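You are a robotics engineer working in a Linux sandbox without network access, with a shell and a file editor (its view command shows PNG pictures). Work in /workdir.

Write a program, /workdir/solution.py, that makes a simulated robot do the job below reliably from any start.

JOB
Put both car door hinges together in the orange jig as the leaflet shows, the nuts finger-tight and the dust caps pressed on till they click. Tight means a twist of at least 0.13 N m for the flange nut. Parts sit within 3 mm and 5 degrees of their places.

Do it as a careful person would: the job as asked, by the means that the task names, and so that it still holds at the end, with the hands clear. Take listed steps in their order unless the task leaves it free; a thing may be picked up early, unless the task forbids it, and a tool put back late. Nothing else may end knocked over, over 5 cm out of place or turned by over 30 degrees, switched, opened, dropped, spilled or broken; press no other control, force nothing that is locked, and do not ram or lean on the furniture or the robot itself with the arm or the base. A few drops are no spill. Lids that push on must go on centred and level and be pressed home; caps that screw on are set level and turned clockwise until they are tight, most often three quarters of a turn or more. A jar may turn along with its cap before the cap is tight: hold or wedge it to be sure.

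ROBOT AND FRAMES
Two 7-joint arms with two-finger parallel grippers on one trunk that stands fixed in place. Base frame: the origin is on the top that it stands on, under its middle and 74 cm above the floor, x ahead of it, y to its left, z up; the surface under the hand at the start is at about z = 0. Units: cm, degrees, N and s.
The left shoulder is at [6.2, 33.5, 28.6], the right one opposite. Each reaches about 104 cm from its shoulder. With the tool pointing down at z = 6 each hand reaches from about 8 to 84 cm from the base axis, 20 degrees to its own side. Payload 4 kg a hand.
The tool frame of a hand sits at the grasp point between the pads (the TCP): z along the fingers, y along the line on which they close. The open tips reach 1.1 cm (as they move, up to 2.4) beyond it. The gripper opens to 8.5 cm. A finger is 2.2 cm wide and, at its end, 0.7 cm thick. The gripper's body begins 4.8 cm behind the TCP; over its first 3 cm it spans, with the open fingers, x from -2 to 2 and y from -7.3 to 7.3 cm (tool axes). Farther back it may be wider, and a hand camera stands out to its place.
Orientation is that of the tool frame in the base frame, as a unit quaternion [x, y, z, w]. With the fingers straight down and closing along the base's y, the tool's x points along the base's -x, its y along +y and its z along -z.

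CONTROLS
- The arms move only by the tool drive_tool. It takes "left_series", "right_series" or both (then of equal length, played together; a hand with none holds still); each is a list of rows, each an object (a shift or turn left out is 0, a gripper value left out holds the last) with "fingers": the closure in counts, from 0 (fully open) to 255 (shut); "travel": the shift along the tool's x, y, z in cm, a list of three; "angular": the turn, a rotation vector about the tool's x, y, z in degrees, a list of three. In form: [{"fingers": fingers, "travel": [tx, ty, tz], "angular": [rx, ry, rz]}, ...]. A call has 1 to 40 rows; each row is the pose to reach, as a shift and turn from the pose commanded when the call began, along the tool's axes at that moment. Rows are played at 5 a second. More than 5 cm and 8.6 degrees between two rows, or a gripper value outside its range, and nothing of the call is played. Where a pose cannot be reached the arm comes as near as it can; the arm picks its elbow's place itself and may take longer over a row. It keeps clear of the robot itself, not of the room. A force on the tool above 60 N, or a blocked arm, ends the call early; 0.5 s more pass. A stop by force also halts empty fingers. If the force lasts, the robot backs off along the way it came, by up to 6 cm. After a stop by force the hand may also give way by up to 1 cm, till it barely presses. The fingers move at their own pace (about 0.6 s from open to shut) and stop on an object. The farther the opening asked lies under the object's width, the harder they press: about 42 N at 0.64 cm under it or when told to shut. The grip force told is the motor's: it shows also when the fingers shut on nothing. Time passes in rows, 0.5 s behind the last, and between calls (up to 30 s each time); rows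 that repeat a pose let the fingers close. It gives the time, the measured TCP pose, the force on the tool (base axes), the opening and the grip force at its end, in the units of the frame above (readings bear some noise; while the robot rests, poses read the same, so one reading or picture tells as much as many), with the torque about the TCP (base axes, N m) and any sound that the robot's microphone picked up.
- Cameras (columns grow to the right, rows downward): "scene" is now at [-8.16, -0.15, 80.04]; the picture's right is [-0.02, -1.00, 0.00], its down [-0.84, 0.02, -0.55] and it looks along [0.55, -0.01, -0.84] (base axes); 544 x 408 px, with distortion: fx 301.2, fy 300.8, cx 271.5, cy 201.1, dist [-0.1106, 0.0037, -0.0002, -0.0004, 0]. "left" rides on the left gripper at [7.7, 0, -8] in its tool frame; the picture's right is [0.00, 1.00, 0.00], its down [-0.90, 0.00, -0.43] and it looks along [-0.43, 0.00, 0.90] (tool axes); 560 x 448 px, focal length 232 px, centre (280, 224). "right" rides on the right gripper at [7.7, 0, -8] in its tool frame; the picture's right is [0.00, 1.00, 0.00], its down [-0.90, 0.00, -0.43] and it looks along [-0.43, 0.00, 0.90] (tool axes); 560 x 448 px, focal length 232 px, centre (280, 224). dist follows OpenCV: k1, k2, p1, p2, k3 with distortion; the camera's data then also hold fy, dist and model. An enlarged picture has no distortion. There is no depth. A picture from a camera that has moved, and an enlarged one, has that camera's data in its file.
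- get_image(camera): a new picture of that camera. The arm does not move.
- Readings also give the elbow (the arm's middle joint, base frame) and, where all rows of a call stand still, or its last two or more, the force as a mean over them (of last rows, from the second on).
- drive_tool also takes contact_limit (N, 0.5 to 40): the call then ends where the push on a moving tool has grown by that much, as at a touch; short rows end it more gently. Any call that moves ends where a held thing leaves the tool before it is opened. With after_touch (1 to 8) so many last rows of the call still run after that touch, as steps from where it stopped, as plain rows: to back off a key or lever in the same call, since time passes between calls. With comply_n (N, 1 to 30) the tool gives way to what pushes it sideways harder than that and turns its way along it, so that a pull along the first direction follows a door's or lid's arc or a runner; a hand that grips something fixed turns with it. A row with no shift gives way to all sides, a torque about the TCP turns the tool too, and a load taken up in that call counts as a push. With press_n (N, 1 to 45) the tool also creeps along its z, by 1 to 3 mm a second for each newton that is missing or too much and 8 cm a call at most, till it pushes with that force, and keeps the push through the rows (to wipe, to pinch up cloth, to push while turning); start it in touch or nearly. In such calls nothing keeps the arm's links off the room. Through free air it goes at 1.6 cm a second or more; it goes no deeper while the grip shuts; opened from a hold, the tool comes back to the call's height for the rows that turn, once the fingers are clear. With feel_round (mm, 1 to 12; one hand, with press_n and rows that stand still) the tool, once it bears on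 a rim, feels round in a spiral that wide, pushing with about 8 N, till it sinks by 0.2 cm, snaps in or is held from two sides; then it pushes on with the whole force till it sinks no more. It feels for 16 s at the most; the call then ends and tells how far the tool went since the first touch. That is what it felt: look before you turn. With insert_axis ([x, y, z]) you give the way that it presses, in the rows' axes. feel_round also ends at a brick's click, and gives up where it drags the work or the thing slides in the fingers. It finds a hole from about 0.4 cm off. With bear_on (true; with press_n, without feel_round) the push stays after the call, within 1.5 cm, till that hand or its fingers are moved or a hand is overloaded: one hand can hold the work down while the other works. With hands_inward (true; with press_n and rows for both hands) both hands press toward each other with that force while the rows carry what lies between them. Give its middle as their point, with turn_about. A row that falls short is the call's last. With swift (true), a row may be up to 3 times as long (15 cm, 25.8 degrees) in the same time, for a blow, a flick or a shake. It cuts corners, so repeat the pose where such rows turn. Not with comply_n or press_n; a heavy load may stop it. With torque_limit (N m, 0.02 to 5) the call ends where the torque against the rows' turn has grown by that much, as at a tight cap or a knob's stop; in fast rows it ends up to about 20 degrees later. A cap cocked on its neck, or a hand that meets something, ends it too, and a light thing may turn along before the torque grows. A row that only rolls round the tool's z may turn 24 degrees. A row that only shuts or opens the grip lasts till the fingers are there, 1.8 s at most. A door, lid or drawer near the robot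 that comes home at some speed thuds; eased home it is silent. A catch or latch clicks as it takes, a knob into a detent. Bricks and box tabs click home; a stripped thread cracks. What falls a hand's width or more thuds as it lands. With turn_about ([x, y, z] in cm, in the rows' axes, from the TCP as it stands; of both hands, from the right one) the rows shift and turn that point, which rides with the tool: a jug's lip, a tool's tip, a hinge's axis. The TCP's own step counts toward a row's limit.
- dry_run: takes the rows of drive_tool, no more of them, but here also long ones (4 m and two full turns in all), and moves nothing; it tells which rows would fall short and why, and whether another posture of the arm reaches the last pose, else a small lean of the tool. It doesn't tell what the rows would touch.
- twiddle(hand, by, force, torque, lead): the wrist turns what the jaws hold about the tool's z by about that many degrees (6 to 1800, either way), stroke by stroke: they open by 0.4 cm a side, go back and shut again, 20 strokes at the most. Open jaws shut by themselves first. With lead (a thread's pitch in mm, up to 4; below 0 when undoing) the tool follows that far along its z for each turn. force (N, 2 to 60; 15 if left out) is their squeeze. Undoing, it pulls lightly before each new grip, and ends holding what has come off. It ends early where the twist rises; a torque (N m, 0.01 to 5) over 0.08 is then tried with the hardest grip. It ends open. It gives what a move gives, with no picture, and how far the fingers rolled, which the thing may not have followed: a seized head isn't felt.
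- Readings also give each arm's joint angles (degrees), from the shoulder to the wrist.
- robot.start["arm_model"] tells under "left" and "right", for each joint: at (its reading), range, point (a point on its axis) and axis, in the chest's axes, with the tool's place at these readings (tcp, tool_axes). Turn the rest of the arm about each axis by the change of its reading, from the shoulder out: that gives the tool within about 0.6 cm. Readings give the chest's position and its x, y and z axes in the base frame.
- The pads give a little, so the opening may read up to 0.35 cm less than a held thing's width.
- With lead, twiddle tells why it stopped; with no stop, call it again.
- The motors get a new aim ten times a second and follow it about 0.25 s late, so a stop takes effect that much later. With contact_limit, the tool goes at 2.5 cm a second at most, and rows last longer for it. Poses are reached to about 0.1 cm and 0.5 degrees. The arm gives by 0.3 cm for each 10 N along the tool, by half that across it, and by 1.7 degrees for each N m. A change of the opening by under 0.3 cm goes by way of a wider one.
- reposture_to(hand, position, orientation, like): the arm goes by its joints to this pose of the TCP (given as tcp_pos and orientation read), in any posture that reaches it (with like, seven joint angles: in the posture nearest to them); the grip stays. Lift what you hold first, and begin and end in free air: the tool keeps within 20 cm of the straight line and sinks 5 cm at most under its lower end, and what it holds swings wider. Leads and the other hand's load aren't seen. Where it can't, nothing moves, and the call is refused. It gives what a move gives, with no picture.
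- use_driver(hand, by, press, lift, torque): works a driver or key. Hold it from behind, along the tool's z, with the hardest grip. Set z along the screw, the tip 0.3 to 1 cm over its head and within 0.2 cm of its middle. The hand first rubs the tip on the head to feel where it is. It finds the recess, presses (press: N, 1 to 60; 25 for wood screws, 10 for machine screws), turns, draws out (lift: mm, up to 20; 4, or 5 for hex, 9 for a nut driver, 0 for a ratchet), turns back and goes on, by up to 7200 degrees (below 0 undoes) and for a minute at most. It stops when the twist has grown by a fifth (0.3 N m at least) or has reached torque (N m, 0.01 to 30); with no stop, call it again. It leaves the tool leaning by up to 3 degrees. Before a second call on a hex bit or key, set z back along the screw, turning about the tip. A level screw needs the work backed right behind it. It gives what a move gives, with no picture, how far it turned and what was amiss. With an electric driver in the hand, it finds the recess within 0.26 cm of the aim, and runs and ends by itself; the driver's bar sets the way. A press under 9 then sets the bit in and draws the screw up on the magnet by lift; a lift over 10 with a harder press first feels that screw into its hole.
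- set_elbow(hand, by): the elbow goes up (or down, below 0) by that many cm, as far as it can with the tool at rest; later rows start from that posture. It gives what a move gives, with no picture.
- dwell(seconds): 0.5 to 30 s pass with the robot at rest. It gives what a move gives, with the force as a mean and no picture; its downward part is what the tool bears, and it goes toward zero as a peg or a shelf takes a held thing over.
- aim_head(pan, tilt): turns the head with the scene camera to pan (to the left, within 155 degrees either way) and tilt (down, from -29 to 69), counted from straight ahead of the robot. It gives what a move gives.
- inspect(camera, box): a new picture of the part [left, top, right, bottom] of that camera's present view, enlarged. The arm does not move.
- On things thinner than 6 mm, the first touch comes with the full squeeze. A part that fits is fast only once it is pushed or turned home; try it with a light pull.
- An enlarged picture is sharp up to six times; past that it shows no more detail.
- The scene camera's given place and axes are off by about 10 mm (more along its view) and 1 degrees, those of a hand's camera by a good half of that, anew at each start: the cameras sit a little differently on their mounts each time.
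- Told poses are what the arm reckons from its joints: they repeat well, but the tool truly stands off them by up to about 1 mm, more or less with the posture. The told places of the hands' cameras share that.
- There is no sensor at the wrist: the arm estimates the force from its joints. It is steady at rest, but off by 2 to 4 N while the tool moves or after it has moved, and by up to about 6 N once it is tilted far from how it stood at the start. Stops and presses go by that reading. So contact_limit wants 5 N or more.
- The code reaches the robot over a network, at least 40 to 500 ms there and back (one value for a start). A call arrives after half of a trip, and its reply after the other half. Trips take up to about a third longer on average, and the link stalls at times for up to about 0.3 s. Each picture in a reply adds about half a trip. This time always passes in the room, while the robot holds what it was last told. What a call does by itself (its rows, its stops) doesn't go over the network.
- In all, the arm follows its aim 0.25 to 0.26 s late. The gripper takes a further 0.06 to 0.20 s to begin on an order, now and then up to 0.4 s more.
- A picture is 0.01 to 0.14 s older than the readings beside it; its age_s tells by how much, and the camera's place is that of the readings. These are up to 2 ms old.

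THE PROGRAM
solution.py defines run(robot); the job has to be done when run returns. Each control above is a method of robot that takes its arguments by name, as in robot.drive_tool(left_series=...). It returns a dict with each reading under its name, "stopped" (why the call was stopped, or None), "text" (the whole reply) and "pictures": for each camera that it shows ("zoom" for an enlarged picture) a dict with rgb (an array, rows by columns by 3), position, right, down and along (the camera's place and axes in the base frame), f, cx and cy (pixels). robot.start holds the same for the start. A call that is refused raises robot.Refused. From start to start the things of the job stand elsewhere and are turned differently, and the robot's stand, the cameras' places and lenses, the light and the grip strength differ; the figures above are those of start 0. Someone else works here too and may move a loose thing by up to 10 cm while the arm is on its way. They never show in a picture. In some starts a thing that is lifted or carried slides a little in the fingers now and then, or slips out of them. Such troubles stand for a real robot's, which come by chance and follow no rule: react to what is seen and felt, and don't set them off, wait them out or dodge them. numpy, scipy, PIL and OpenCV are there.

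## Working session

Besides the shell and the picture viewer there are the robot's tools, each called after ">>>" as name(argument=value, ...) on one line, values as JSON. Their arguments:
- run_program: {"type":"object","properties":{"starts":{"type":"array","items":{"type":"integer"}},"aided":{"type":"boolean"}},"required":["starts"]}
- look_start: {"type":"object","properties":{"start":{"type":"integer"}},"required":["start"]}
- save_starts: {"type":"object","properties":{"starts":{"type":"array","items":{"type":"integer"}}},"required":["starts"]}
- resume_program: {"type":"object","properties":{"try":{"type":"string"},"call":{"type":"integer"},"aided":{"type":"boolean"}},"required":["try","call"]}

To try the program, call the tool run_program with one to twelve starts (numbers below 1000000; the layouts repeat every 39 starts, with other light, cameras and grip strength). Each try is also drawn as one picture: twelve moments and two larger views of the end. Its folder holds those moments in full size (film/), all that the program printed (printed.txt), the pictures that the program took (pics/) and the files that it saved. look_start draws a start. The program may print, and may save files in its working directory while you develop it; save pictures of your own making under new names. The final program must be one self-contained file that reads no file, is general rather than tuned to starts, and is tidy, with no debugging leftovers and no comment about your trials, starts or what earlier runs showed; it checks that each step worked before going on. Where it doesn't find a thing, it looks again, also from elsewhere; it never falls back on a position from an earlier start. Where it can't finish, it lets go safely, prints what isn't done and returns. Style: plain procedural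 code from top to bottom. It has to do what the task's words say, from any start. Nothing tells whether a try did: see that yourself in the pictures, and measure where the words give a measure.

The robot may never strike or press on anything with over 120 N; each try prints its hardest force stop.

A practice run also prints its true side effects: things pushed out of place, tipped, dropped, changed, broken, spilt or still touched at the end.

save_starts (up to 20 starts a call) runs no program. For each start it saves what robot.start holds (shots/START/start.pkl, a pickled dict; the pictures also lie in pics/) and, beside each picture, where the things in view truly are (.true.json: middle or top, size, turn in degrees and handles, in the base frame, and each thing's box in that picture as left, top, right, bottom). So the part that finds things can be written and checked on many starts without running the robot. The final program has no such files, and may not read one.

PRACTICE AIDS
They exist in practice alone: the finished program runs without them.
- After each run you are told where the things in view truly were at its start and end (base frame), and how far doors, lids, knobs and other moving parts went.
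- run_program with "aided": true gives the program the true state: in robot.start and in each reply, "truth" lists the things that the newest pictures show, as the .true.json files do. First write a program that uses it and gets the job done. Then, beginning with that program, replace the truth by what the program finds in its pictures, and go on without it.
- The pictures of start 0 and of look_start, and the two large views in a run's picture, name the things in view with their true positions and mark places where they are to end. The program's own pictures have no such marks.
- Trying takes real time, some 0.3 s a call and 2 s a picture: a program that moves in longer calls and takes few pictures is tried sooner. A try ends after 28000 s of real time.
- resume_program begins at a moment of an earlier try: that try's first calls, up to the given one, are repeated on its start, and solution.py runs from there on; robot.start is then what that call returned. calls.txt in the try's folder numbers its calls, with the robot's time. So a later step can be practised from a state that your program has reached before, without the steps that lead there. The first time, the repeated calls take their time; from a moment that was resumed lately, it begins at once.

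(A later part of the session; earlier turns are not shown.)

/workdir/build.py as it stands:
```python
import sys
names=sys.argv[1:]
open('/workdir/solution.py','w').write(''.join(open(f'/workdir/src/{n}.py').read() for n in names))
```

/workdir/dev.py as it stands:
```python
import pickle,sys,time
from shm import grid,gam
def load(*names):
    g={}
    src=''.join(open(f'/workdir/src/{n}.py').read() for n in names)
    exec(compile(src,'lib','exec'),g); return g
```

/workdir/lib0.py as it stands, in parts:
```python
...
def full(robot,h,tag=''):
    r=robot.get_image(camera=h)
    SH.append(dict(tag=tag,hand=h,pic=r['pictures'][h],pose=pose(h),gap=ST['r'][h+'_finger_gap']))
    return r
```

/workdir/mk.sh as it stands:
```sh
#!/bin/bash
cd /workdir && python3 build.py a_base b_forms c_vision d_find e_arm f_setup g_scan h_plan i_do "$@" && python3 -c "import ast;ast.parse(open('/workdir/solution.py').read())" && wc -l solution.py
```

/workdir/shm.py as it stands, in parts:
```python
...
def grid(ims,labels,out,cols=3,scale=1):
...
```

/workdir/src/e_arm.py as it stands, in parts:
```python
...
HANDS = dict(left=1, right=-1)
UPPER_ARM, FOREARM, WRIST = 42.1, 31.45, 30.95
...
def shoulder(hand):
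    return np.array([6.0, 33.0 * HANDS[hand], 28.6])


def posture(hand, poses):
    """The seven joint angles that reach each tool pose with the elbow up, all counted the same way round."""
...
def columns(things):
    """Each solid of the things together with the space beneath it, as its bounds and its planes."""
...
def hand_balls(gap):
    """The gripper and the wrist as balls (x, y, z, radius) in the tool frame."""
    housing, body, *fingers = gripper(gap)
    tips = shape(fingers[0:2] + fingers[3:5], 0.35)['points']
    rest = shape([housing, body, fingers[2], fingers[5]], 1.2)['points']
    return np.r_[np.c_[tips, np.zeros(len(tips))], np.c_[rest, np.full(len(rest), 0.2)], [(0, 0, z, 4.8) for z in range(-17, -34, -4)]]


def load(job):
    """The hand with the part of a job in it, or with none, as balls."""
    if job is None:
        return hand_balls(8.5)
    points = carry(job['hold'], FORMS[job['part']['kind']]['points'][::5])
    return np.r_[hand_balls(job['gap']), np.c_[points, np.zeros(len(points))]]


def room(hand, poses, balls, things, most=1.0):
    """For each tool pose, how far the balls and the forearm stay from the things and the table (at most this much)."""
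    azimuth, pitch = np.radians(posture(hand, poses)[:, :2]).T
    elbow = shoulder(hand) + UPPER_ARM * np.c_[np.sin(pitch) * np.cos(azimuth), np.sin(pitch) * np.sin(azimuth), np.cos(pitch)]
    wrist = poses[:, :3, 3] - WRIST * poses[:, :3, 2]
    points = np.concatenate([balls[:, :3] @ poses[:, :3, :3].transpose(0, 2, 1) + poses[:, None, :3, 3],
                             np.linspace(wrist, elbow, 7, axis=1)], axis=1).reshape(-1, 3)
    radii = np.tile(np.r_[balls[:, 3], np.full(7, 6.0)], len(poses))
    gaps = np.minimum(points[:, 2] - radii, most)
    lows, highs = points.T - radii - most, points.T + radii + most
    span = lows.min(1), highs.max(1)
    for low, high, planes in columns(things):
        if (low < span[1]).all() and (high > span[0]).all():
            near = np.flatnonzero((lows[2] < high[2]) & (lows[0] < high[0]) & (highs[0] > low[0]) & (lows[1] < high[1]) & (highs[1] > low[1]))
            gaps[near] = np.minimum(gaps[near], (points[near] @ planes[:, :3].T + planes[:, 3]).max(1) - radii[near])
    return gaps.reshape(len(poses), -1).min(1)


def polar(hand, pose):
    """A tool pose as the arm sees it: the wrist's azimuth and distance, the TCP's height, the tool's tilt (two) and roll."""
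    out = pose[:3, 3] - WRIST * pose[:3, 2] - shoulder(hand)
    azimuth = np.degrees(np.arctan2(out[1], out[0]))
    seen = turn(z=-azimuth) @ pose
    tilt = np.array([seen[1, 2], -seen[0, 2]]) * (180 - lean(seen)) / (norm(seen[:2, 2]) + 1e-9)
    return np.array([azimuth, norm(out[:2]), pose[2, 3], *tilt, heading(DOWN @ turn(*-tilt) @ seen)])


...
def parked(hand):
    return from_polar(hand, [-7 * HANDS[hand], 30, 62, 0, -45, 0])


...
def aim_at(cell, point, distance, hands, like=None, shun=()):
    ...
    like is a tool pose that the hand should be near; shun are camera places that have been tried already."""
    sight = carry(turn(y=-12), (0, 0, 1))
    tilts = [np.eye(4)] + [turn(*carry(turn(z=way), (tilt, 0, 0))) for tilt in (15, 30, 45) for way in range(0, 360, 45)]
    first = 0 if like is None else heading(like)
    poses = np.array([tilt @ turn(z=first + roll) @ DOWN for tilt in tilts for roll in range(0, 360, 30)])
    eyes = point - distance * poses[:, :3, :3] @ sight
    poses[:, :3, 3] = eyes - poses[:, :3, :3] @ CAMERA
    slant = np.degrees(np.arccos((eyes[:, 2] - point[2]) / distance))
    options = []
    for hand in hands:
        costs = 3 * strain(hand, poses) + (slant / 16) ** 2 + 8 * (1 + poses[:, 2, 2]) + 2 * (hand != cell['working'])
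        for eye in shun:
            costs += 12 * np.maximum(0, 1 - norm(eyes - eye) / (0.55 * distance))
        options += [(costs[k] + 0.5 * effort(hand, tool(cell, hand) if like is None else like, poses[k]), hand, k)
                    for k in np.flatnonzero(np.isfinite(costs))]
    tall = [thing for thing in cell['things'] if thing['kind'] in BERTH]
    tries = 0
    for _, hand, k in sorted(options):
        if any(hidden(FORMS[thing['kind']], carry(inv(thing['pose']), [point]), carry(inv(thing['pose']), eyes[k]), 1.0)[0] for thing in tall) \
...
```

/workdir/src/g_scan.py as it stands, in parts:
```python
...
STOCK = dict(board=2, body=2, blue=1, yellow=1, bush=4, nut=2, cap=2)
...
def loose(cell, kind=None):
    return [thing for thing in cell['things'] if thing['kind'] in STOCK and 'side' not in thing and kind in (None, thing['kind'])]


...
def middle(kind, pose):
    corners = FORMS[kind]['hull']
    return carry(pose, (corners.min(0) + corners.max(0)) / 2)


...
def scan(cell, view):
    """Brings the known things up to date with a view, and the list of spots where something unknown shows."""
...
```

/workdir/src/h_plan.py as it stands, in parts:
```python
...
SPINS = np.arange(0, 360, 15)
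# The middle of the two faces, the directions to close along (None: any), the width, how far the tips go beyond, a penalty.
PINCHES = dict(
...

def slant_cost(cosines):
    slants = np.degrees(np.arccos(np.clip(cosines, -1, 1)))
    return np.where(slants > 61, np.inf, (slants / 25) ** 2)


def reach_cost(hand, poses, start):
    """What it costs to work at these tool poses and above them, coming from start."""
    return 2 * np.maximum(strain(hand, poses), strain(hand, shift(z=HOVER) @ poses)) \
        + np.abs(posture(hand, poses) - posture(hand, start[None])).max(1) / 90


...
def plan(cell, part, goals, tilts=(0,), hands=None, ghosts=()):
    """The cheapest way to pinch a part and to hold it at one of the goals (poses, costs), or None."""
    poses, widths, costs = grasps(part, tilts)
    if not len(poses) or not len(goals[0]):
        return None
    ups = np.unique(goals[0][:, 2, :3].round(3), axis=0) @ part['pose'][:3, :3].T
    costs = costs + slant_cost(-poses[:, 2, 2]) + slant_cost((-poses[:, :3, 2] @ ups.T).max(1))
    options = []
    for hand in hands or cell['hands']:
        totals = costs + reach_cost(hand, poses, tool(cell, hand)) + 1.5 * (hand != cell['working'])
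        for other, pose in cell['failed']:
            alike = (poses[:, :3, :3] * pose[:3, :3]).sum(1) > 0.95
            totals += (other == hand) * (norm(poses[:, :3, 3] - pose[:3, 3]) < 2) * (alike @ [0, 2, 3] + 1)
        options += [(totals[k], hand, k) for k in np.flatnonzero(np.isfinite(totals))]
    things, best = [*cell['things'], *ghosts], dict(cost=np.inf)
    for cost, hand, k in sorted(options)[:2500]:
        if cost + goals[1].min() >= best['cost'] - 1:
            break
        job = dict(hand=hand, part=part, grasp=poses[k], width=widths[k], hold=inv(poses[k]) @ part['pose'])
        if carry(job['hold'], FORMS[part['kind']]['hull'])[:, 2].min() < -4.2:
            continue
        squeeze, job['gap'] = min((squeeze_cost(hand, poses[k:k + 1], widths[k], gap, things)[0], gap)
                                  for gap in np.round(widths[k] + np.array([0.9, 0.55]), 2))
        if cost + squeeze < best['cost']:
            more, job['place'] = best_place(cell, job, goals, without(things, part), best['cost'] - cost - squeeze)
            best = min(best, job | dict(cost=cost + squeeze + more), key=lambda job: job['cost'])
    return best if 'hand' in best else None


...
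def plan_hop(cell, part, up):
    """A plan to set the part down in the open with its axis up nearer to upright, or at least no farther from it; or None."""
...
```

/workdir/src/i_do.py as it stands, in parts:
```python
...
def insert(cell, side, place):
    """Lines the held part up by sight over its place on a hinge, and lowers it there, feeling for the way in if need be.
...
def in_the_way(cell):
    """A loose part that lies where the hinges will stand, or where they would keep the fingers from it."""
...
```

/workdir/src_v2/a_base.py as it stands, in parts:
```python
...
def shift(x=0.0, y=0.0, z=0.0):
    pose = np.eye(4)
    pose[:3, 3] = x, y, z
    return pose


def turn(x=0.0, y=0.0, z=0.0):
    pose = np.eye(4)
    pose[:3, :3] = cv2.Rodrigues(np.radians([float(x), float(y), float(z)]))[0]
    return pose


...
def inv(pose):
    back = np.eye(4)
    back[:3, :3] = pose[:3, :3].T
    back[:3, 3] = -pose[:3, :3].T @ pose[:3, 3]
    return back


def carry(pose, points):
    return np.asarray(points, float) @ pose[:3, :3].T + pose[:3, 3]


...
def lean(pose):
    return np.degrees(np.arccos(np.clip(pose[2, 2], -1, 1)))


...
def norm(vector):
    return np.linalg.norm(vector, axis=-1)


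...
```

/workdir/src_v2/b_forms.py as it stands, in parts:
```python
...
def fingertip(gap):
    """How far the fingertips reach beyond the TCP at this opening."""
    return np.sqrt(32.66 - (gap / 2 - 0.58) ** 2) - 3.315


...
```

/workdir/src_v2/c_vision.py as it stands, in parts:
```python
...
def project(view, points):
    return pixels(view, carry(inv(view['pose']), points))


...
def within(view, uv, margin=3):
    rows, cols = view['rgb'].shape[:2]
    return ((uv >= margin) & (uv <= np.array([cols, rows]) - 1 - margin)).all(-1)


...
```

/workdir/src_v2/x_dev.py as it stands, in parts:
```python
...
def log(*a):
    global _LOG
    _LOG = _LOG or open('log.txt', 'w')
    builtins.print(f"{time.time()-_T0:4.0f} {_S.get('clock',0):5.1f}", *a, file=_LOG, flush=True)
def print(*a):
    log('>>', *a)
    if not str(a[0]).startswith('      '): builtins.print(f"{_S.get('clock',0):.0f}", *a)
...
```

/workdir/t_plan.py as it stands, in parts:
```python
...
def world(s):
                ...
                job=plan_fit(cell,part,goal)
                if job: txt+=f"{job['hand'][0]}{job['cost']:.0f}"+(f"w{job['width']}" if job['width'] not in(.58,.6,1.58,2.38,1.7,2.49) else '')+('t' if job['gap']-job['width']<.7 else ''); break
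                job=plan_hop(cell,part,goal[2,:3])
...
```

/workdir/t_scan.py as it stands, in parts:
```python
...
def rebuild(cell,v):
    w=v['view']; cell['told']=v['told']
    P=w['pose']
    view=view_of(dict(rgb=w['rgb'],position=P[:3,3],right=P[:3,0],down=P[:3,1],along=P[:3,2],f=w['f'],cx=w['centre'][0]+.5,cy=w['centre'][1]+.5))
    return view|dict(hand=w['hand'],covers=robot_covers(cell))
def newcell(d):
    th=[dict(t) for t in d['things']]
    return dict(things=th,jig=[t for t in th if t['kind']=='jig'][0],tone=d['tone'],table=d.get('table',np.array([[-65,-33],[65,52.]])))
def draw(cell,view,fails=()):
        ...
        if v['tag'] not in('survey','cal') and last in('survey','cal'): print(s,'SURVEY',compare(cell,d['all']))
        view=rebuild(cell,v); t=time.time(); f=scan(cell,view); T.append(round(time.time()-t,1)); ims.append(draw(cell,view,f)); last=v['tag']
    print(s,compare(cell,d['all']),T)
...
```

```bash
cd /workdir && for r in 78 84 114; do awk '/plan bush.*l0 .*w1.58/ {p=$0} /contact_limit/ {c=$0} /drive . 1  / {if(p!="" && c!="" && p !~ /tilt 0\//) {print substr(p,12,90); print "    ", substr(c,38,50); print "    ", substr($0,12,60)}; p=""; c=""}' runs/019_start$r/log.txt; done
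```

```text
  plan bush [77.32, -0.54, 1.55] h-20 l0 right cost 5.1 w1.58 g2.48 tilt 20/20 False
     ': 8} [76.91, -1.26, 4.57] F [-1.0, 0.0, -0.0] g 2
     drive r 1  [76.88, -1.26, 4.58] F [-1.0, 0.0, -1.0] g 1.51 J
  plan bush [59.07, -21.12, 0.0] h0 l0 right cost 14.2 w1.58 g2.13 tilt 30/60 False
     ': 8} [58.87, -19.85, 2.93] F [0.0, 0.0, 3.0] g 2.
     drive r 1  [58.86, -19.83, 2.94] F [0.0, 0.0, 4.0] g 1.51 J 
  plan bush [19.92, -46.51, 1.55] h75 l0 right cost 5.4 w1.58 g2.48 tilt 20/20 False
     ': 8} [20.51, -47.12, 4.59] F [-1.0, -0.0, 2.0] g 
     drive r 1  [20.65, -47.27, 4.91] F [0.0, -2.0, 10.0] g 0.0 J
  plan bush [19.89, -46.5, 1.55] h75 l0 right cost 5.9 w1.58 g2.48 tilt 20/20 False
     ': 8} [20.69, -46.52, 4.57] F [-1.0, -0.0, 1.0] g 
     drive r 1  [20.69, -46.52, 4.59] F [-2.0, 0.0, 1.0] g 1.51 J
  plan bush [23.97, 41.59, 1.55] h-128 l0 left cost 6.6 w1.58 g2.48 tilt 20/20 False
     ': 8} [24.71, 41.93, 4.59] F [-1.0, -1.0, 2.0] g 2
     drive l 1  [24.93, 41.99, 4.9] F [4.0, -2.0, 12.0] g 0.0 J [
  plan bush [23.92, 41.64, 1.55] h-128 l0 left cost 7.1 w1.58 g2.48 tilt 20/20 False
     ': 8} [24.23, 42.39, 4.52] F [-2.0, -1.0, 1.0] g 2
     drive l 1  [24.32, 42.55, 4.88] F [-1.0, 1.0, 12.0] g 0.0 J 
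  plan bush [23.97, 41.52, 1.55] h-128 l0 left cost 7.3 w1.58 g2.48 tilt 20/20 False
     ': 8} [24.73, 41.15, 4.53] F [-1.0, -1.0, 1.0] g 2
     drive l 1  [24.73, 41.15, 4.54] F [0.0, 0.0, 0.0] g 1.52 J [
```

```bash
cd /workdir && python3 - <<'E'
f='src/h_plan.py'
s=open(f).read(); a=s.index('# The middle of the two faces'); b=s.index('def slant_cost')
s=s[:a]+'''# A point between the two faces, their lowest and highest z, the directions to close along (None: any), the width,
# how far the tips should go beyond the point, and a penalty.
PINCHES = dict(
    body=[((x, 2.47, 2.9), (0, 3.6), (90, 270), 0.58, 0.75, abs(x) / 4) for x in (0, -1.9, 1.9)] +
         [((0, 2.47, 2.9), (0.2, 3.4), (0, 180), 6.32, 0.75, 3), ((0, 2.47, 1.5), (0.2, 3.4), (0, 180), 6.32, 0.3, 5),
          ((0, 0, 2.7), (1.1, 3.2), None, 1.18, 0.75, 6)],
    bush=[((0, 0, 0.75), (0.4, 0.97), None, 1.58, 0.3, 0), ((0, 0, 0.18), (0.07, 0.33), None, 2.38, 0.35, 1)],
    nut=[((0, 0, 0.72), (0.21, 1.02), range(30, 360, 60), 1.7, 0.2, 0), ((0, 0, 0.72), (0.21, 1.02), None, 1.96, 0.2, 4),
         ((0, 0, 0.1), (0.02, 0.19), None, 2.06, 0.5, 3)],
    cap=[((0, 0, 0.8), (0, 1.28), None, 2.49, 0.3, 0)],
    **{kind: [((4.07 * s, y, 3.2), (0, 4), (0, 180), 0.6, 0.9, abs(y + 1.4) / 2) for y in (-1.4, -3.3)] +
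             [((4.07 * s, -1.89, z), (0.2, 3.8), (90, 270), 5.32, 0.75, 8 - 1.5 * z) for z in (3.2, 1.6)] +
             [((0, 0, 0.9), (0, 1.47), (90 - 19 * s, 270 - 19 * s), 2.89, 0.5, 8)] for kind, s in (('blue', -1), ('yellow', 1))})


def grasps(part, tilts):
    """Ways to pinch a part with the tool tilted about the closing line: the tool's poses, the widths and the costs.

    The pads have to overlap the faces well, or they slip off as they squeeze."""
    pose, found = part['pose'], []
    level = np.degrees(np.arctan2(pose[2, 0], -pose[2, 1])) if 1 < lean(pose) < 179 else 0
    for centre, span, angles, width, depth, penalty in PINCHES[part['kind']]:
        faces = carry(pose, [(*centre[:2], z) for z in np.linspace(*span, 7)])
        variants = [(tilt, aside, back) for tilt in tilts for aside in np.unique(np.sign(tilt) * np.array([0, 0.5, 0.8]))
                    for back in np.arange(-0.2, depth + 0.11, 0.1 if depth < 0.6 else 0.2)]
        local = np.array([turn(y=tilt) @ shift(-aside, 0, depth - back - fingertip(width)) for tilt, aside, back in variants])
        costs = np.array([penalty + abs(aside) + 4 * abs(back) for _, aside, back in variants])
        for angle in level + SPINS if angles is None else angles:
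            across = pose[:3, :3] @ turn(z=angle)[:3, 0]
            if abs(across[2]) < 0.2:
                frame = shift(*carry(pose, centre))
                down = across * across[2] - (0, 0, 1)
                frame[:3, :3] = np.c_[np.cross(across, down / norm(down)), across, down / norm(down)]
                poses = frame @ local
                seen = (faces - poses[:, None, :3, 3]) @ poses[:, :3, :3]
                overlap = np.minimum(fingertip(width) - seen[..., 2], 1.1 - np.abs(seen[..., 0])).max(1)
                firm = overlap > 0.32
                found.append((poses[firm], np.full(firm.sum(), width), (costs + 120 * np.maximum(0, 0.48 - overlap) ** 2)[firm]))
    return [np.concatenate(column) for column in zip(*found)] if found else (np.zeros((0, 4, 4)), np.zeros(0), np.zeros(0))


'''+s[b:]
open(f,'w').write(s)
E
sed -i "s/return dict(things=th,jig=/return dict(lost={},unexplained=[],things=th,jig=/; s/t=time.time(); f=scan(cell,view);/t=time.time(); scan(cell,view); f=cell['unexplained'];/" t_scan.py
sed -i "s/if job\['width'\] not in(.58,.6,1.58,2.38,1.7,2.49)/if job['width'] not in(.58,.6,1.58,2.38,1.7,2.49)/" t_plan.py
export OMP_NUM_THREADS=1 OPENBLAS_NUM_THREADS=1
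(python3 t_scan.py s 9 26 39 40 43 45 49 60 67 75 > /tmp/scan.txt 2>&1 &) ; python3 t_plan.py $(seq 0 38) 2>&1 | sed 's/ d-\?0.0//g; s/[a-z]*:[lr][2-6] //g' | cut -c1-330; cat /tmp/scan.txt
```

```text
0 body:[r11 w6.32 30/30]r4 bush:r7 bush:FAIL bush:[r8 w2.38 20/20]r3 nut:[r4 w1.7 10/10]r2 12s
1 bush:[r7 w1.58 10/10]l3 bush:[l7 w2.38 10/10]l4 nut:r6w1.96 cap:[l9 w2.49 20/20]l2 11s
2 body:r7 nut:[r6 w1.7 10/10]r2 1s
3 bush:- blue:l7w5.32 bush:- cap:[l7 w2.49 20/20]r2 2s
4 nut:[l11 w1.96 20/20]l2 cap:[r6 w2.49 10/10]l2 cap:[r6 w2.49 10/10]l2 4s
5 body:[l7 w0.58 20/20]r6 bush:[r6 w1.58 10/10]l3 bush:[l7 w2.38 10/10]r4 nut:[l7 w1.7 10/10]l3 6s
6 body:l7w6.32 body:r7 bush:- blue:- yellow:[r10 w0.6 30/30]l4 bush:[l6 w2.38 10/10]l3 nut:[l4 w1.7 10/10]r2 3s
7 body:l8 bush:[l7 w2.38 10/10]l4 nut:[l8 w1.7 20/20]l3 1s
8 bush:r10t bush:[l7 w1.58 10/10]l3 bush:r7 cap:[r6 w2.49 20/20]r2 3s
9 body:[l13 w1.18 30/30]l4 bush:[l5 w1.58 10/10]l2 bush:[l5 w2.38 10/10]l4 bush:l7 nut:[l4 w1.7 10/10]l2 cap:[l6 w2.49 20/20]l2 1s
10 body:[l6 w0.58 20/20]l5 body:[l13 w6.32 40/40]l6 bush:- blue:[l4 w0.6 10/10]l4 nut:[l10 w1.7 30/30]l2 1s
11 bush:[l7 w1.58 10/10]l3 bush:[l8 w2.38 20/20]r4 nut:[r6 w1.7 10/10]r3 4s
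12 body:r11w1.18 1s
13 body:l7 bush:- blue:[r12 w5.32 10/10]l8 bush:[r9 w2.38 20/20]r4 3s
14 body:l11w1.18 blue:[r8 w0.6 20/20]r4 nut:[l7 w1.7 10/10]l2 1s
15 body:l8 blue:[r6 w0.6 10/10]l3 cap:[r6 w2.49 10/10]l2 cap:[r6 w2.49 10/10]l2 2s
16 bush:[l8 w1.58 10/10]l3 bush:[r8 w2.38 20/20]r4 4s
17 nut:[r7 w1.7 10/10]r2 cap:[r14 w2.49 20/20]l2 12s
18 bush:[l6 w2.38 10/10]l4 1s
19 nut:[l6 w1.7 10/10]l2 1s
20 bush:[l7 w1.58 10/10]r2 bush:[l8 w2.38 20/20]r4 5s
21 body:r7 bush:FAIL bush:[r7 w2.38 10/10]l4 bush:r7 nut:[r7 w1.7 10/10]l3 cap:[l15 w2.49 40/50][l16 w2.49 30/60]r3 12s
22 nut:l5t nut:[r11 w1.7 20/20]l2 3s
23 nut:[l8 w1.7 20/20]r2 cap:[r7 w2.49 10/10]r2 2s
24 body:[l7 w0.58 10/10]l5 bush:[l8 w2.38 10/10]r4 nut:[r7 w1.7 10/10]r2 2s
25 1s
26 bush:[l9 w1.58 10/10]l3 bush:- nut:[r6 w1.7 0/0]l2 cap:FAIL 10s
27 body:[r14 w6.32 30/30]r5 blue:[r7 w0.6 10/10]r4 nut:[l7 w1.7 20/20]r3 cap:[r16 w2.49 40/50][l18 w2.49 30/60]l3 9s
28 body:[r11 w6.32 20/20]l5 bush:r7 nut:[l6 w1.7 10/10]r2 nut:[r12 w1.96 30/17]r3 3s
29 bush:[l8 w1.58 10/10]l3 yellow:[r6 w0.6 10/10]l3 bush:[l7 w2.38 10/10]l4 nut:FAIL cap:[r8 w2.49 10/10]l2 14s
30 body:l10w1.18 bush:[l7 w2.38 10/10]l3 2s
31 1s
32 body:l7 bush:[l7 w1.58 10/10]r3 bush:[r8 w2.38 10/10]r4 nut:- cap:[r6 w2.49 10/10]r3 2s
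33 body:r7 bush:[r7 w1.58 10/10]r3 bush:[r6 w2.38 10/10]r4 bush:r7 nut:[r6 w1.7 20/20]r3 cap:[l13 w2.49 40/50][l16 w2.49 40/50]r2 7s
34 body:r7 bush:FAIL bush:FAIL bush:[r6 w2.38 20/20]r3 bush:[r10 w2.38 30/30 d0.3]r3 nut:[r10 w1.7 30/30]r2 15s
35 bush:[l6 w2.38 10/10]l4 2s
36 bush:[r7 w1.58 10/10]r4 blue:r10 bush:[r6 w2.38 10/10]r4 nut:[r26 w2.06 30/60 d0.3][l23 w1.96 30/60]r2 13s
37 body:r7 body:r7 bush:[r8 w1.58 10/10]r3 bush:[r7 w2.38 10/10]r4 nut:l15t cap:[r15 w2.49 40/50][r15 w2.49 40/50]r3 13s
38 bush:[l7 w1.58 10/10]r3 blue:[l10 w5.32 20/20]r3 bush:[l8 w2.38 20/20]r4 cap:[l6 w2.49 10/10]l3 8s
9 MISS body[72.7, -14.7, 2.2]; BAD blue 0.59 e[0.   0.3  0.02] y-2 t0/0; BAD bush 0.62 e[-0.13  0.45  0.07] y0 t0/0; BAD bush 0.76 e[-0.14  0.46  0.07] y0 t180/180; BAD body 0.68 e[-0.03  0.41  0.02] y-1 t0/0; MISS yellow[36.9, -2.3, 2.0]; bush 0.56 1.6; bush 0.66 1.8; MISS nut[63.5, -7.7, 0.5]; cap 0.90 2.4; BAD nut 0.60 e[0.   0.62 0.01] y-2 t0/0; MISS cap[28.1, 0.4, 0.8]; BAD board 0.77 e[-0.23  0.38 -0.05] y-1 t0/0; board 0.82 2.4 [2.1, 2.9, 1.4]
26 body 0.54 2.1; blue 0.58 1.3; bush 0.59 0.9; bush 0.64 1.1; body 0.70 1.6; yellow 0.71 1.9; bush 0.68 2.4; nut 0.53 0.7; cap 0.69 0.5; BAD nut 0.63 e[0.06 0.15 0.01] y7 t0/0; BAD cap 0.76 e[-0.19  0.28 -0.47] y0 t0/33; board 0.81 1.8; board 0.71 1.4; BAD bush 0.73 e[0.02 0.29 0.06] y0 t180/180 [1.2, 1.2, 1.1, 1.3, 0.8, 0.7]
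39 body 0.73 0.8; blue 0.70 1.0; bush 0.61 1.4; bush 0.70 0.8; body 0.68 0.9; yellow 0.63 0.5; bush 0.64 0.6; bush 0.79 0.7; BAD nut 0.69 e[-0.08 -0.07  0.01] y-5 t0/0; cap 0.91 1.2; nut 0.71 0.8; cap 0.91 1.1; board 0.89 1.0; board 0.87 0.8 [0.6, 1.6, 0.9, 1.3, 1.1, 0.7]
40 body 0.66 0.4; blue 0.66 0.8; bush 0.68 1.8; bush 0.79 1.0; body 0.62 2.1; yellow 0.76 1.3; bush 0.68 0.5; bush 0.73 1.3; nut 0.62 0.4; cap 0.87 1.1; BAD nut 0.56 e[-0.03 -0.11  0.01] y6 t0/0; cap 0.89 1.9; board 0.84 2.0; board 0.82 1.2 [0.9, 1.2, 1.6, 1.2, 0.5, 0.8]
43 body 0.70 0.7; blue 0.72 0.7; bush 0.70 0.7; bush 0.78 0.4; body 0.70 0.5; yellow 0.65 0.2; bush 0.65 1.0; bush 0.68 0.4; nut 0.73 0.6; cap 0.78 1.1; MISS nut[6.9, -22.9, 0.5]; cap 0.87 1.1; board 0.67 0.9; board 0.84 0.3 [0.8, 1.8, 1.6, 0.8, 1.7]
45 body 0.64 2.0; blue 0.67 0.9; bush 0.68 1.3; bush 0.73 1.2; body 0.72 0.9; yellow 0.62 0.6; bush 0.72 1.5; bush 0.81 1.9; nut 0.67 1.4; cap 0.88 1.2; BAD nut 0.60 e[-0.09 -0.11  0.01] y-7 t0/0; cap 0.87 1.6; board 0.76 0.7; board 0.83 1.7 [1.4, 0.9, 0.8, 0.9, 0.7, 0.4]
49 body 0.65 1.7; blue 0.56 0.6; bush 0.61 1.1; bush 0.65 1.1; body 0.72 0.9; yellow 0.70 1.4; bush 0.65 1.5; bush 0.68 1.0; BAD nut 0.59 e[ 0.05 -0.07  0.01] y-5 t0/0; cap 0.84 1.5; nut 0.65 1.0; cap 0.83 0.9; board 0.68 1.2; board 0.74 0.8 [0.6, 1.8, 1.5, 0.9, 1.0, 1.6]
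60 body 0.64 1.0; blue 0.70 1.2; bush 0.64 1.0; bush 0.78 0.4; body 0.68 1.4; yellow 0.66 0.3; bush 0.73 0.0; bush 0.80 0.9; BAD nut 0.63 e[-0.07 -0.1  -0.02] y-6 t0/0; BAD cap 0.54 e[-0.09  0.05  0.03] y0 t0/180; nut 0.70 0.8; cap 0.87 0.7; board 0.80 1.2; board 0.81 0.8 [1.4, 1.3, 1.1, 1.4, 0.7, 1.0]
67 body 0.61 0.9; blue 0.59 1.1; bush 0.54 0.2; bush 0.69 1.4; body 0.59 0.1; yellow 0.62 0.8; bush 0.61 0.4; bush 0.68 1.2; BAD nut 0.47 e[-0.29 -0.18 -0.49] y19 t0/47; cap 0.77 0.7; BAD nut 0.55 e[-0.16 -0.4   0.01] y-5 t0/0; cap 0.83 0.6; board 0.65 1.0; board 0.66 0.0 [1.1, 0.6, 1.5, 1.1, 0.8, 0.9]
75 body 0.66 1.4; blue 0.58 1.6; bush 0.57 1.9; bush 0.69 1.5; body 0.56 1.9; yellow 0.67 1.6; bush 0.61 1.6; BAD bush 0.70 e[0.2  0.15 0.07] y0 t180/180; BAD nut 0.57 e[-0.14  0.08  0.01] y-4 t0/180; cap 0.89 1.9; nut 0.71 1.9; cap 0.85 1.9; board 0.57 1.9; board 0.82 2.1 [1.3, 2.0, 1.9, 1.3, 0.9]
```

```bash
cd /workdir && export OMP_NUM_THREADS=1 OPENBLAS_NUM_THREADS=1 && cat > /tmp/d1.py <<'E'
import sys; sys.path.insert(0,'/workdir')
from t_plan import *
cell=world(0)
part=[p for p in loose(cell,'bush') if p['pose'][2,2]>0 and p['pose'][0,3]>70][0]
poses,w,c=grasps(part,(20,))
print(len(poses))
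for W in np.unique(w):
    k=np.flatnonzero(w==W)[:14]
    print(W,c[k].round(1)); print(room('right',poses[k],hand_balls(round(W+.12,2)),cell['things'],1).round(2)); print(room('right',poses[k],hand_balls(round(W+.9,2)),cell['things'],1).round(2))
    print([ (inv(p)@part['pose']@[0,0,.75,1])[[0,2]].round(2).tolist() for p in poses[k]])
E
python3 /tmp/d1.py
```

```text
480
1.58 [0.8 0.4 0.  1.  1.3 0.9 0.5 1.5 3.6 4.2 0.8 0.4 0.  1. ]
[-0.28 -0.21 -0.12 -0.03 -0.23 -0.21 -0.16 -0.07 -0.25 -0.23 -0.27 -0.21
 -0.12 -0.03]
[0.04 0.05 0.11 0.15 0.06 0.06 0.09 0.16 0.05 0.05 0.04 0.05 0.11 0.15]
[[-0.0, 1.9], [-0.0, 2.0], [-0.0, 2.1], [0.0, 2.2], [0.5, 1.9], [0.5, 2.0], [0.5, 2.1], [0.5, 2.2], [0.8, 1.9], [0.8, 2.0], [0.0, 1.9], [0.0, 2.0], [0.0, 2.1], [0.0, 2.2]]
2.38 [1.8 1.4 1.  2.4 2.3 1.9 1.5 2.9 5.  4.6 1.8 1.4 1.  2.4]
[0.05 0.05 0.06 0.06 0.06 0.07 0.07 0.07 0.06 0.06 0.05 0.05 0.05 0.06]
[0.44 0.44 0.45 0.45 0.45 0.46 0.45 0.45 0.45 0.45 0.44 0.44 0.44 0.45]
[[0.19, 1.28], [0.19, 1.38], [0.19, 1.48], [0.19, 1.58], [0.69, 1.28], [0.69, 1.38], [0.69, 1.48], [0.69, 1.58], [0.99, 1.28], [0.99, 1.38], [0.19, 1.28], [0.19, 1.38], [0.19, 1.48], [0.19, 1.58]]
```

```bash
cd /workdir && export OMP_NUM_THREADS=1 OPENBLAS_NUM_THREADS=1 && python3 - <<'E'
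def sub(f,a,b):
    s=open(f).read(); assert s.count(a)==1,(f,a,s.count(a)); open(f,'w').write(s.replace(a,b))
f='src/h_plan.py'
sub(f,"shift(-aside, 0, depth - back - fingertip(width))","shift(aside, 0, depth - back - fingertip(width))")
sub(f,'''    options = []
    for hand in hands or cell['hands']:
''','''    things, options = [*cell['things'], *ghosts], []
    for width in np.unique(widths):
        edges = np.array([(x, side * (width / 2 + 0.1), fingertip(width), 0) for x in np.linspace(-1.1, 1.1, 7) for side in (-1, 1)])
        costs[widths == width] += np.where(clearance(poses[widths == width], edges, things, 0.1) > 0.03, 0, np.inf)
    for hand in hands or cell['hands']:
''')
sub(f,"    things, best = [*cell['things'], *ghosts], dict(cost=np.inf)\n","    best = dict(cost=np.inf)\n")
f='src/e_arm.py'
s=open(f).read(); a=s.index('def room('); b=s.index('def polar')
s=s[:a]+'''def gaps(points, radii, things, most):
    """How far each row of balls stays from the things and the table (at most this much)."""
    count, radii, points = len(points), np.tile(radii, len(points)), points.reshape(-1, 3)
    least = np.minimum(points[:, 2] - radii, most)
    lows, highs = points.T - radii - most, points.T + radii + most
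    span = lows.min(1), highs.max(1)
    for low, high, planes in columns(things):
        if (low < span[1]).all() and (high > span[0]).all():
            near = np.flatnonzero((lows[2] < high[2]) & (lows[0] < high[0]) & (highs[0] > low[0]) & (lows[1] < high[1]) & (highs[1] > low[1]))
            least[near] = np.minimum(least[near], (points[near] @ planes[:, :3].T + planes[:, 3]).max(1) - radii[near])
    return least.reshape(count, -1).min(1)


def clearance(poses, balls, things, most):
    """For each tool pose, how far the balls that ride with it stay from the things and the table."""
    return gaps(balls[:, :3] @ poses[:, :3, :3].transpose(0, 2, 1) + poses[:, None, :3, 3], balls[:, 3], things, most)


def room(hand, poses, balls, things, most=1.0):
    """The clearance, with the forearm taken into account."""
    azimuth, pitch = np.radians(posture(hand, poses)[:, :2]).T
    elbow = shoulder(hand) + UPPER_ARM * np.c_[np.sin(pitch) * np.cos(azimuth), np.sin(pitch) * np.sin(azimuth), np.cos(pitch)]
    forearm = np.linspace(poses[:, :3, 3] - WRIST * poses[:, :3, 2], elbow, 7, axis=1)
    return np.minimum(clearance(poses, balls, things, most), gaps(forearm, np.full(7, 6.0), things, most))


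'''+s[b:]
open(f,'w').write(s)
E
grep -n "gaps" src/*.py | grep -v "def \|e_arm"; (python3 t_plan.py $(seq 0 19) > /tmp/p1.txt 2>&1 &) ; python3 t_plan.py $(seq 20 38) > /tmp/p2.txt 2>&1; sleep 5; cat /tmp/p1.txt /tmp/p2.txt | sed 's/ d-\?0.0//g; s/[a-z]*:[lr][2-6] //g' | cut -c1-330
```

```text
0 body:[r11 w6.32 30/30]r4 bush:r7 bush:[r8 w1.58 20/20]r3 bush:[r8 w2.38 20/20]r3 nut:[r4 w1.7 10/10]r2 2s
1 bush:[r7 w1.58 10/10]l3 bush:[l7 w2.38 10/10]l4 nut:r6w1.96 cap:[l10 w2.49 30/30]l2 7s
2 body:r7 nut:[r6 w1.7 10/10]r2 1s
3 bush:- blue:l7w5.32 bush:- cap:[l7 w2.49 20/20]r2 2s
4 nut:[l11 w1.96 20/20]l2 cap:[l7 w2.49 20/20]l2 cap:[r6 w2.49 10/10]l2 3s
5 body:[l7 w0.58 20/20]r6 bush:[r7 w1.58 10/10]l3 bush:[l7 w2.38 10/10]r4 nut:[l7 w1.7 10/10]l3 4s
6 body:l7w6.32 body:r7 bush:- blue:- yellow:[r10 w0.6 30/30]l4 bush:[l6 w2.38 10/10]l3 nut:[l4 w1.7 10/10]r2 3s
7 body:l8 bush:[l7 w2.38 10/10]l4 nut:[l8 w1.7 20/20]l3 1s
8 bush:r10t bush:[l7 w1.58 10/10]l3 bush:r7 cap:[r6 w2.49 20/20]r2 2s
9 body:[l13 w1.18 30/30]l4 bush:[l6 w1.58 10/10]l2 bush:[l5 w2.38 10/10]l4 bush:l7 nut:[l4 w1.7 10/10]l2 cap:[l6 w2.49 20/20]l2 2s
10 body:[l6 w0.58 20/20]l5 body:[l13 w6.32 40/40]l6 bush:- blue:[l4 w0.6 10/10]l4 nut:[l8 w1.7 30/30]l2 1s
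11 bush:[l7 w1.58 10/10]l3 bush:[l8 w2.38 20/20]r4 nut:[r6 w1.7 10/10]r3 3s
12 body:r11w1.18 0s
13 body:l7 bush:- blue:[r12 w5.32 10/10]l8 bush:[r9 w2.38 20/20]r4 2s
14 body:l11w1.18 blue:[r8 w0.6 20/20]r4 nut:[l7 w1.7 10/10]l2 1s
15 body:l8 blue:[r6 w0.6 10/10]l3 cap:[r6 w2.49 20/20]l2 cap:[r6 w2.49 10/10]l2 2s
16 bush:[l8 w1.58 10/10]l3 bush:[r8 w2.38 20/20]r4 2s
17 nut:[r7 w1.7 10/10]r2 cap:FAIL 14s
18 bush:[l6 w2.38 10/10]l4 1s
19 nut:[l6 w1.7 10/10]l2 1s
20 bush:[l7 w1.58 10/10]r2 bush:[l8 w2.38 20/20]r4 3s
21 body:r7 bush:[r12 w1.58 20/20]r3 bush:[r7 w2.38 10/10]l4 bush:r7 nut:[r7 w1.7 10/10]l3 cap:[l14 w2.49 50/40][l19 w2.49 30/60 d0.3]r3 14s
22 nut:l5t nut:FAIL 2s
23 nut:[l8 w1.7 20/20]r2 cap:[r7 w2.49 10/10]r2 1s
24 body:[l7 w0.58 10/10]l5 bush:[l8 w2.38 10/10]r4 nut:[r7 w1.7 10/10]r2 2s
25 0s
26 bush:[l11 w1.58 20/20]l3 bush:- nut:[r6 w1.7 0/0]l2 cap:FAIL 3s
27 body:[r14 w6.32 30/30]r5 blue:[r7 w0.6 10/10]r4 nut:[l7 w1.7 20/20]r3 cap:[r15 w2.49 50/40][l18 w2.49 50/40 d0.3]l3 10s
28 body:[r13 w1.18 10/10]l5 bush:r7 nut:[l6 w1.7 10/10]r2 nut:[r12 w1.96 30/17]r3 3s
29 bush:[l9 w1.58 10/10]l3 yellow:[r6 w0.6 10/10]l3 bush:[l7 w2.38 10/10]l4 nut:[l20 w1.96 50/50]l2 cap:[r8 w2.49 20/20]l2 10s
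30 body:l10w1.18 bush:[l7 w2.38 10/10]l3 2s
31 1s
32 body:l7 bush:[l8 w1.58 10/10]r3 bush:[r8 w2.38 10/10]r4 nut:- cap:[r6 w2.49 10/10]r3 3s
33 body:r7 bush:[r9 w1.58 20/20]r3 bush:[r6 w2.38 10/10]r4 bush:r7 nut:[r6 w1.7 20/20]r3 cap:[r13 w2.49 50/40][r18 w2.49 30/60 d0.3]l2 8s
34 body:r7 bush:[r8 w1.58 20/20]r3 bush:[r9 w1.58 20/20]r3 bush:[r6 w2.38 20/20]r3 bush:[r9 w2.38 30/30]r3 nut:[r10 w1.7 30/30]r2 3s
35 bush:[l6 w2.38 10/10]l4 1s
36 bush:[r9 w1.58 20/20]r4 blue:r10 bush:[r6 w2.38 10/10]r4 nut:[l24 w2.06 50/40 d0.3][l23 w1.96 50/40 d0.6]r3 10s
37 body:r7 body:r7 bush:[r9 w1.58 20/20]r3 bush:[r7 w2.38 10/10]r4 nut:l15t cap:[l14 w2.49 50/40][r6 w2.49 10/10][l18 w2.49 30/60 d0.3]r3 11s
38 bush:[l8 w1.58 10/10]r3 blue:[l10 w5.32 20/20]r3 bush:[l8 w2.38 20/20]r4 cap:[l6 w2.49 10/10]l3 6s
```

```bash
cd /workdir && export OMP_NUM_THREADS=1 OPENBLAS_NUM_THREADS=1 && python3 - <<'E'
def sub(f,a,b):
    s=open(f).read(); assert s.count(a)==1,(f,a,s.count(a)); open(f,'w').write(s.replace(a,b))
f='src/h_plan.py'
sub(f,"for aside in np.unique(np.sign(tilt) * np.array([0, 0.5, 0.8]))","for aside in ((0, -0.4, 0.4, -0.75, 0.75) if any(tilts) else (0,))")
sub(f,"sorted(options)[:2500]","sorted(options)[:4000]")
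E
(python3 t_plan.py 0 1 4 8 10 17 21 22 > /tmp/p1.txt 2>&1 &) ; python3 t_plan.py 26 27 28 29 33 34 36 37 > /tmp/p2.txt 2>&1; sleep 5; cat /tmp/p1.txt /tmp/p2.txt | sed 's/ d-\?0.0//g; s/[a-z]*:[lr][2-6] //g' | cut -c1-330; python3 t_scan.py c 26 | cut -c1-600
```

```text
0 body:[r11 w6.32 30/30]r4 bush:r7 bush:[r7 w1.58 20/20]r3 bush:[r8 w2.38 20/20]r3 nut:[r4 w1.7 10/10]r2 2s
1 bush:[r7 w1.58 10/10]l3 bush:[l7 w2.38 10/10]l4 nut:r6w1.96 cap:[l9 w2.49 10/10]l2 9s
4 nut:[l11 w1.96 20/20]l2 cap:[r6 w2.49 10/10]l2 cap:[r6 w2.49 10/10]l2 4s
8 bush:r10t bush:[l7 w1.58 10/10]l3 bush:r7 cap:[r6 w2.49 20/20]r2 3s
10 body:[l6 w0.58 20/20]l5 body:[l13 w6.32 40/40]l6 bush:- blue:[l4 w0.6 10/10]l4 nut:[l8 w1.7 30/30]l2 1s
17 nut:[r7 w1.7 10/10]r2 cap:FAIL 21s
21 body:r7 bush:[r11 w1.58 20/20]r3 bush:[r7 w2.38 10/10]l4 bush:r7 nut:[r7 w1.7 10/10]l3 cap:[l14 w2.49 50/40][l17 w2.49 30/60]r3 15s
22 nut:l5t nut:[r13 w1.7 20/20]l2 2s
26 bush:[l10 w1.58 20/20]l3 bush:- nut:[r6 w1.7 0/0]l2 cap:FAIL 4s
27 body:[r14 w6.32 30/30]r5 blue:[r7 w0.6 10/10]r4 nut:[l7 w1.7 20/20]r3 cap:[r15 w2.49 50/40][l17 w2.49 40/50]l3 13s
28 body:[r11 w6.32 20/20]l5 bush:r7 nut:[l6 w1.7 10/10]r2 nut:[r12 w1.96 30/17]r3 5s
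29 bush:[l9 w1.58 10/10]l3 yellow:[r6 w0.6 10/10]l3 bush:[l7 w2.38 10/10]l4 nut:[l19 w1.96 40/40]l2 cap:[r8 w2.49 20/20]l2 13s
33 body:r7 bush:[r8 w1.58 10/10]r3 bush:[r6 w2.38 10/10]r4 bush:r7 nut:[r6 w1.7 20/20]r3 cap:[r13 w2.49 50/40][r17 w2.49 30/60]l2 9s
34 body:r7 bush:[r7 w1.58 20/20]r3 bush:[r8 w1.58 20/20]r3 bush:[r6 w2.38 20/20]r3 bush:[r9 w2.38 30/30]r3 nut:[r9 w1.7 30/30]r2 3s
36 bush:[r7 w1.58 10/10]r4 blue:r10 bush:[r6 w2.38 10/10]r4 nut:[l22 w2.06 50/40 d0.3][l22 w1.96 50/40 d0.6]r3 9s
37 body:r7 body:r7 bush:[r9 w1.58 10/10]r3 bush:[r7 w2.38 10/10]r4 nut:l15t cap:[l14 w2.49 50/40][r6 w2.49 10/10][l16 w2.49 30/60]r3 14s
26 SURVEY body 0.54 2.1; blue 0.58 1.3; bush 0.59 0.9; bush 0.64 1.1; body 0.70 1.6; yellow 0.71 1.9; bush 0.68 2.4; nut 0.53 0.7; cap 0.69 0.5; BAD nut 0.63 e[0.06 0.15 0.01] y7 t0/0; BAD cap 0.76 e[-0.19  0.28 -0.47] y0 t0/33; board 0.81 1.8; board 0.71 1.4; BAD bush 0.73 e[0.02 0.29 0.06] y0 t180/180
26 body 0.62 2.5; blue 0.50 2.3; bush 0.63 2.0; BAD bush 0.70 e[-0.18  0.19  0.07] y0 t180/180; body 0.49 1.5; yellow 0.58 1.9; bush 0.57 1.7; BAD nut 0.63 e[-0.23  0.16  0.01] y-0 t0/0; cap 0.83 1.7; nut 0.68 1.8; cap 0.80 1.9; board 0.72 2.0; board 0.79 0.6; bush 0.69 1.9 [1.6, 1.6, 1.1, 1.1, 0.7, 0.6, 0.5, 0.2, 1.0, 1.3, 1.1, 0.4, 0.9, 0.8, 0.8, 0.3]
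```

```bash
cd /workdir && export OMP_NUM_THREADS=1 OPENBLAS_NUM_THREADS=1 && cat > /tmp/d2.py <<'E'
import sys; sys.path.insert(0,'/workdir')
from t_scan import *
print(len(hand_balls(2.5)))
d=pickle.load(open('runs/013_start26/col.pkl','rb')); cell=newcell(d); ims=[]
cap=[t for t in d['all'] if t['name']=='dust cap' and t['tilt']>10][0]; print(cap)
for v in d['views']:
    if v['tag']=='cal': continue
    view=rebuild(cell,v); scan(cell,view)
    if v['tag']!='survey' and within(view,project(view,np.array(cap['centre'])),60): ims.append(draw(cell,view)); keep=[dict(t) for t in cell['things']]
grid(ims,['']*9,'/tmp/m.png',2,1)
pickle.dump([{k:t[k] for k in ('kind','pose')} for t in keep],open('/tmp/w26.pkl','wb'))
E
python3 /tmp/d2.py
```

```text
541
{'name': 'dust cap', 'centre': [17.4, -20.5, 1.3], 'size': [2.5, 2.5, 1.6], 'yaw': -8.0, 'tilt': 33, 'foot_top_z': [-0.1, 2.8]}
```

View /tmp/m.png

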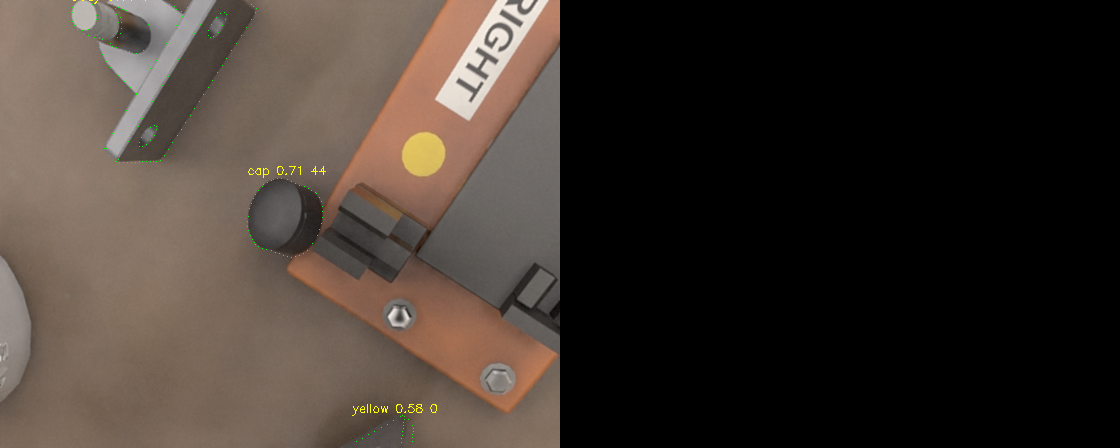

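```bash
cd /workdir && export OMP_NUM_THREADS=1 OPENBLAS_NUM_THREADS=1 && python3 - <<'E'
def sub(f,a,b):
    s=open(f).read(); assert s.count(a)==1,(f,a,s.count(a)); open(f,'w').write(s.replace(a,b))
f='src/h_plan.py'
sub(f,'''        edges = np.array([(x, side * (width / 2 + 0.1), fingertip(width), 0) for x in np.linspace(-1.1, 1.1, 7) for side in (-1, 1)])
        costs[widths == width] += np.where(clearance(poses[widths == width], edges, things, 0.1) > 0.03, 0, np.inf)
''','''        edges = [(x, side * (width / 2 + 0.1), fingertip(width), 0) for x in np.linspace(-1.1, 1.1, 7) for side in (-1, 1)]
        sketch = np.r_[edges, hand_balls(round(width + 0.55, 2))[::11]]
        costs[widths == width] += np.where(clearance(poses[widths == width], sketch, things, 0.1) > 0.03, 0, np.inf)
''')
sub(f,"sorted(options)[:4000]","sorted(options)[:3000]")
E
cat > /tmp/d3.py <<'E'
import sys; sys.path.insert(0,'/workdir')
from t_plan import *
from t_view import in_the_way
cell=world(26); cell['things']=[t for t in cell['things'] if t['kind'] not in STOCK]+[t for t in pickle.load(open('/tmp/w26.pkl','rb')) if t['kind'] in STOCK]
p=in_the_way(cell); print(p and (p['kind'],p['pose'][:3,3]))
for part in loose(cell,'cap'):
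    t=time.time(); job=plan_hop(cell,part,np.array([0,0,1])); print(lean(part['pose']),job and (job['cost'],180-lean(job['grasp']),180-lean(job['place']),job['gap']),time.time()-t)
E
python3 /tmp/d3.py; python3 t_plan.py 1 17 21 29 36 | sed 's/ d-\?0.0//g; s/[a-z]*:[lr][2-6] //g'
```

```text
('cap', array([ 17.8225358 , -20.32858088,   0.83526047]))
0.0 (np.float64(6.827585272715339), np.float64(0.0), np.float64(0.0), np.float64(3.39)) 0.8156411647796631
44.04956887183382 None 0.23950958251953125
1 bush:[r7 w1.58 10/10]l3 bush:[l7 w2.38 10/10]l4 nut:r6w1.96 cap:[l9 w2.49 10/10]l2 6s
17 nut:[r7 w1.7 10/10]r2 cap:FAIL 3s
21 body:r7 bush:[r11 w1.58 20/20]r3 bush:[r7 w2.38 10/10]l4 bush:r7 nut:[r7 w1.7 10/10]l3 cap:[l14 w2.49 50/40][l17 w2.49 30/60]r3 14s
29 bush:[l9 w1.58 10/10]l3 yellow:[r6 w0.6 10/10]l3 bush:[l7 w2.38 10/10]l4 nut:[l19 w1.96 40/40]l2 cap:[r8 w2.49 20/20]l2 7s
36 bush:[r7 w1.58 10/10]r4 blue:r10 bush:[r6 w2.38 10/10]r4 nut:[l22 w2.06 50/40 d0.3][l22 w1.96 50/40 d0.6]r3 6s
```

```bash
cd /workdir && export OMP_NUM_THREADS=1 OPENBLAS_NUM_THREADS=1 && cat >> /tmp/d3.py <<'E'
part=[p for p in loose(cell,'cap') if lean(p['pose'])>5][0]
print(carry(inv(cell['jig']['pose']),middle('cap',part['pose'])), inv(cell['jig']['pose'])[:3,:3]@part['pose'][:3,2])
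poses,w,c=grasps(part,range(-60,61,10)); print(len(poses))
cl=clearance(poses,hand_balls(3.04),cell['things'],1); ok=cl>0.03; print(ok.sum())
for t in cell['things']:
    n=(clearance(poses,hand_balls(3.04),[t],1)<=0.03).sum()
    if n: print(t['kind'],n)
for h in HANDS:
    r=reach_cost(h,poses,parked(h)); print(h,np.isfinite(r).sum(),(np.isfinite(r)&ok).sum(),(np.isfinite(r)&ok&(room(h,poses,hand_balls(3.04),cell['things'])>.03)).sum())
    k=np.flatnonzero(np.isfinite(r)&ok); print(np.unique((180-np.array([lean(p) for p in poses[k]])).round()))
E
python3 /tmp/d3.py
```

```text
('cap', array([ 17.8225358 , -20.32858088,   0.83526047]))
0.0 (np.float64(6.827585272715339), np.float64(0.0), np.float64(0.0), np.float64(3.39)) 1.186286449432373
44.04956887183382 None 0.32889819145202637
[11.13110264 -0.29636649  1.42821978] [ 0.01877642 -0.69502686  0.71873855]
1860
0
post 446
base 446
base 1095
jig 1860
wall 446
leaflet 459
board 446
blue 446
bush 446
bush 446
body 446
cap 446
nut 446
nut 446
board 446
bush 446
bush 446
yellow 465
body 755
cap 446
left 1800 0 0
[]
right 250 0 0
[]
```

```bash
cd /workdir && export OMP_NUM_THREADS=1 OPENBLAS_NUM_THREADS=1 && sed -i "s/^p=in_the_way(cell)/cell['jig']['pose']=[t for t in pickle.load(open('\/tmp\/w26.pkl','rb')) if t['kind']=='jig'][0]['pose']\np=in_the_way(cell)/" /tmp/d3.py && python3 /tmp/d3.py | grep -v " 4[0-9][0-9]$"
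```

```text
('cap', array([ 17.8225358 , -20.32858088,   0.83526047]))
0.0 (np.float64(5.382647952597651), np.float64(0.0), np.float64(0.0), np.float64(3.39)) 1.0733346939086914
44.04956887183382 (np.float64(10.318705105538323), np.float64(0.0), np.float64(44.0495688718338), np.float64(3.39)) 0.6504311561584473
[10.52776651 -2.91403814  1.42821978] [ 0.01754544 -0.69505902  0.71873855]
1860
274
base 1095
jig 987
body 755
left 1800 274 230
[ 0. 10. 14. 20. 22. 32.]
right 250 16 16
[22. 32.]
```

```bash
cd /workdir && ./mk.sh x_dev && cat > lg.sh <<'E'
#!/bin/bash
grep -n "INSTALL\|>>\|plan \|held \|fitted\|lower ->\|STOP\|dry" runs/$1*/log.txt | sed 's/J \[[^]]*\]//' | cut -c1-${2:-170}
E
chmod +x lg.sh
```

```text
1779 solution.py
```

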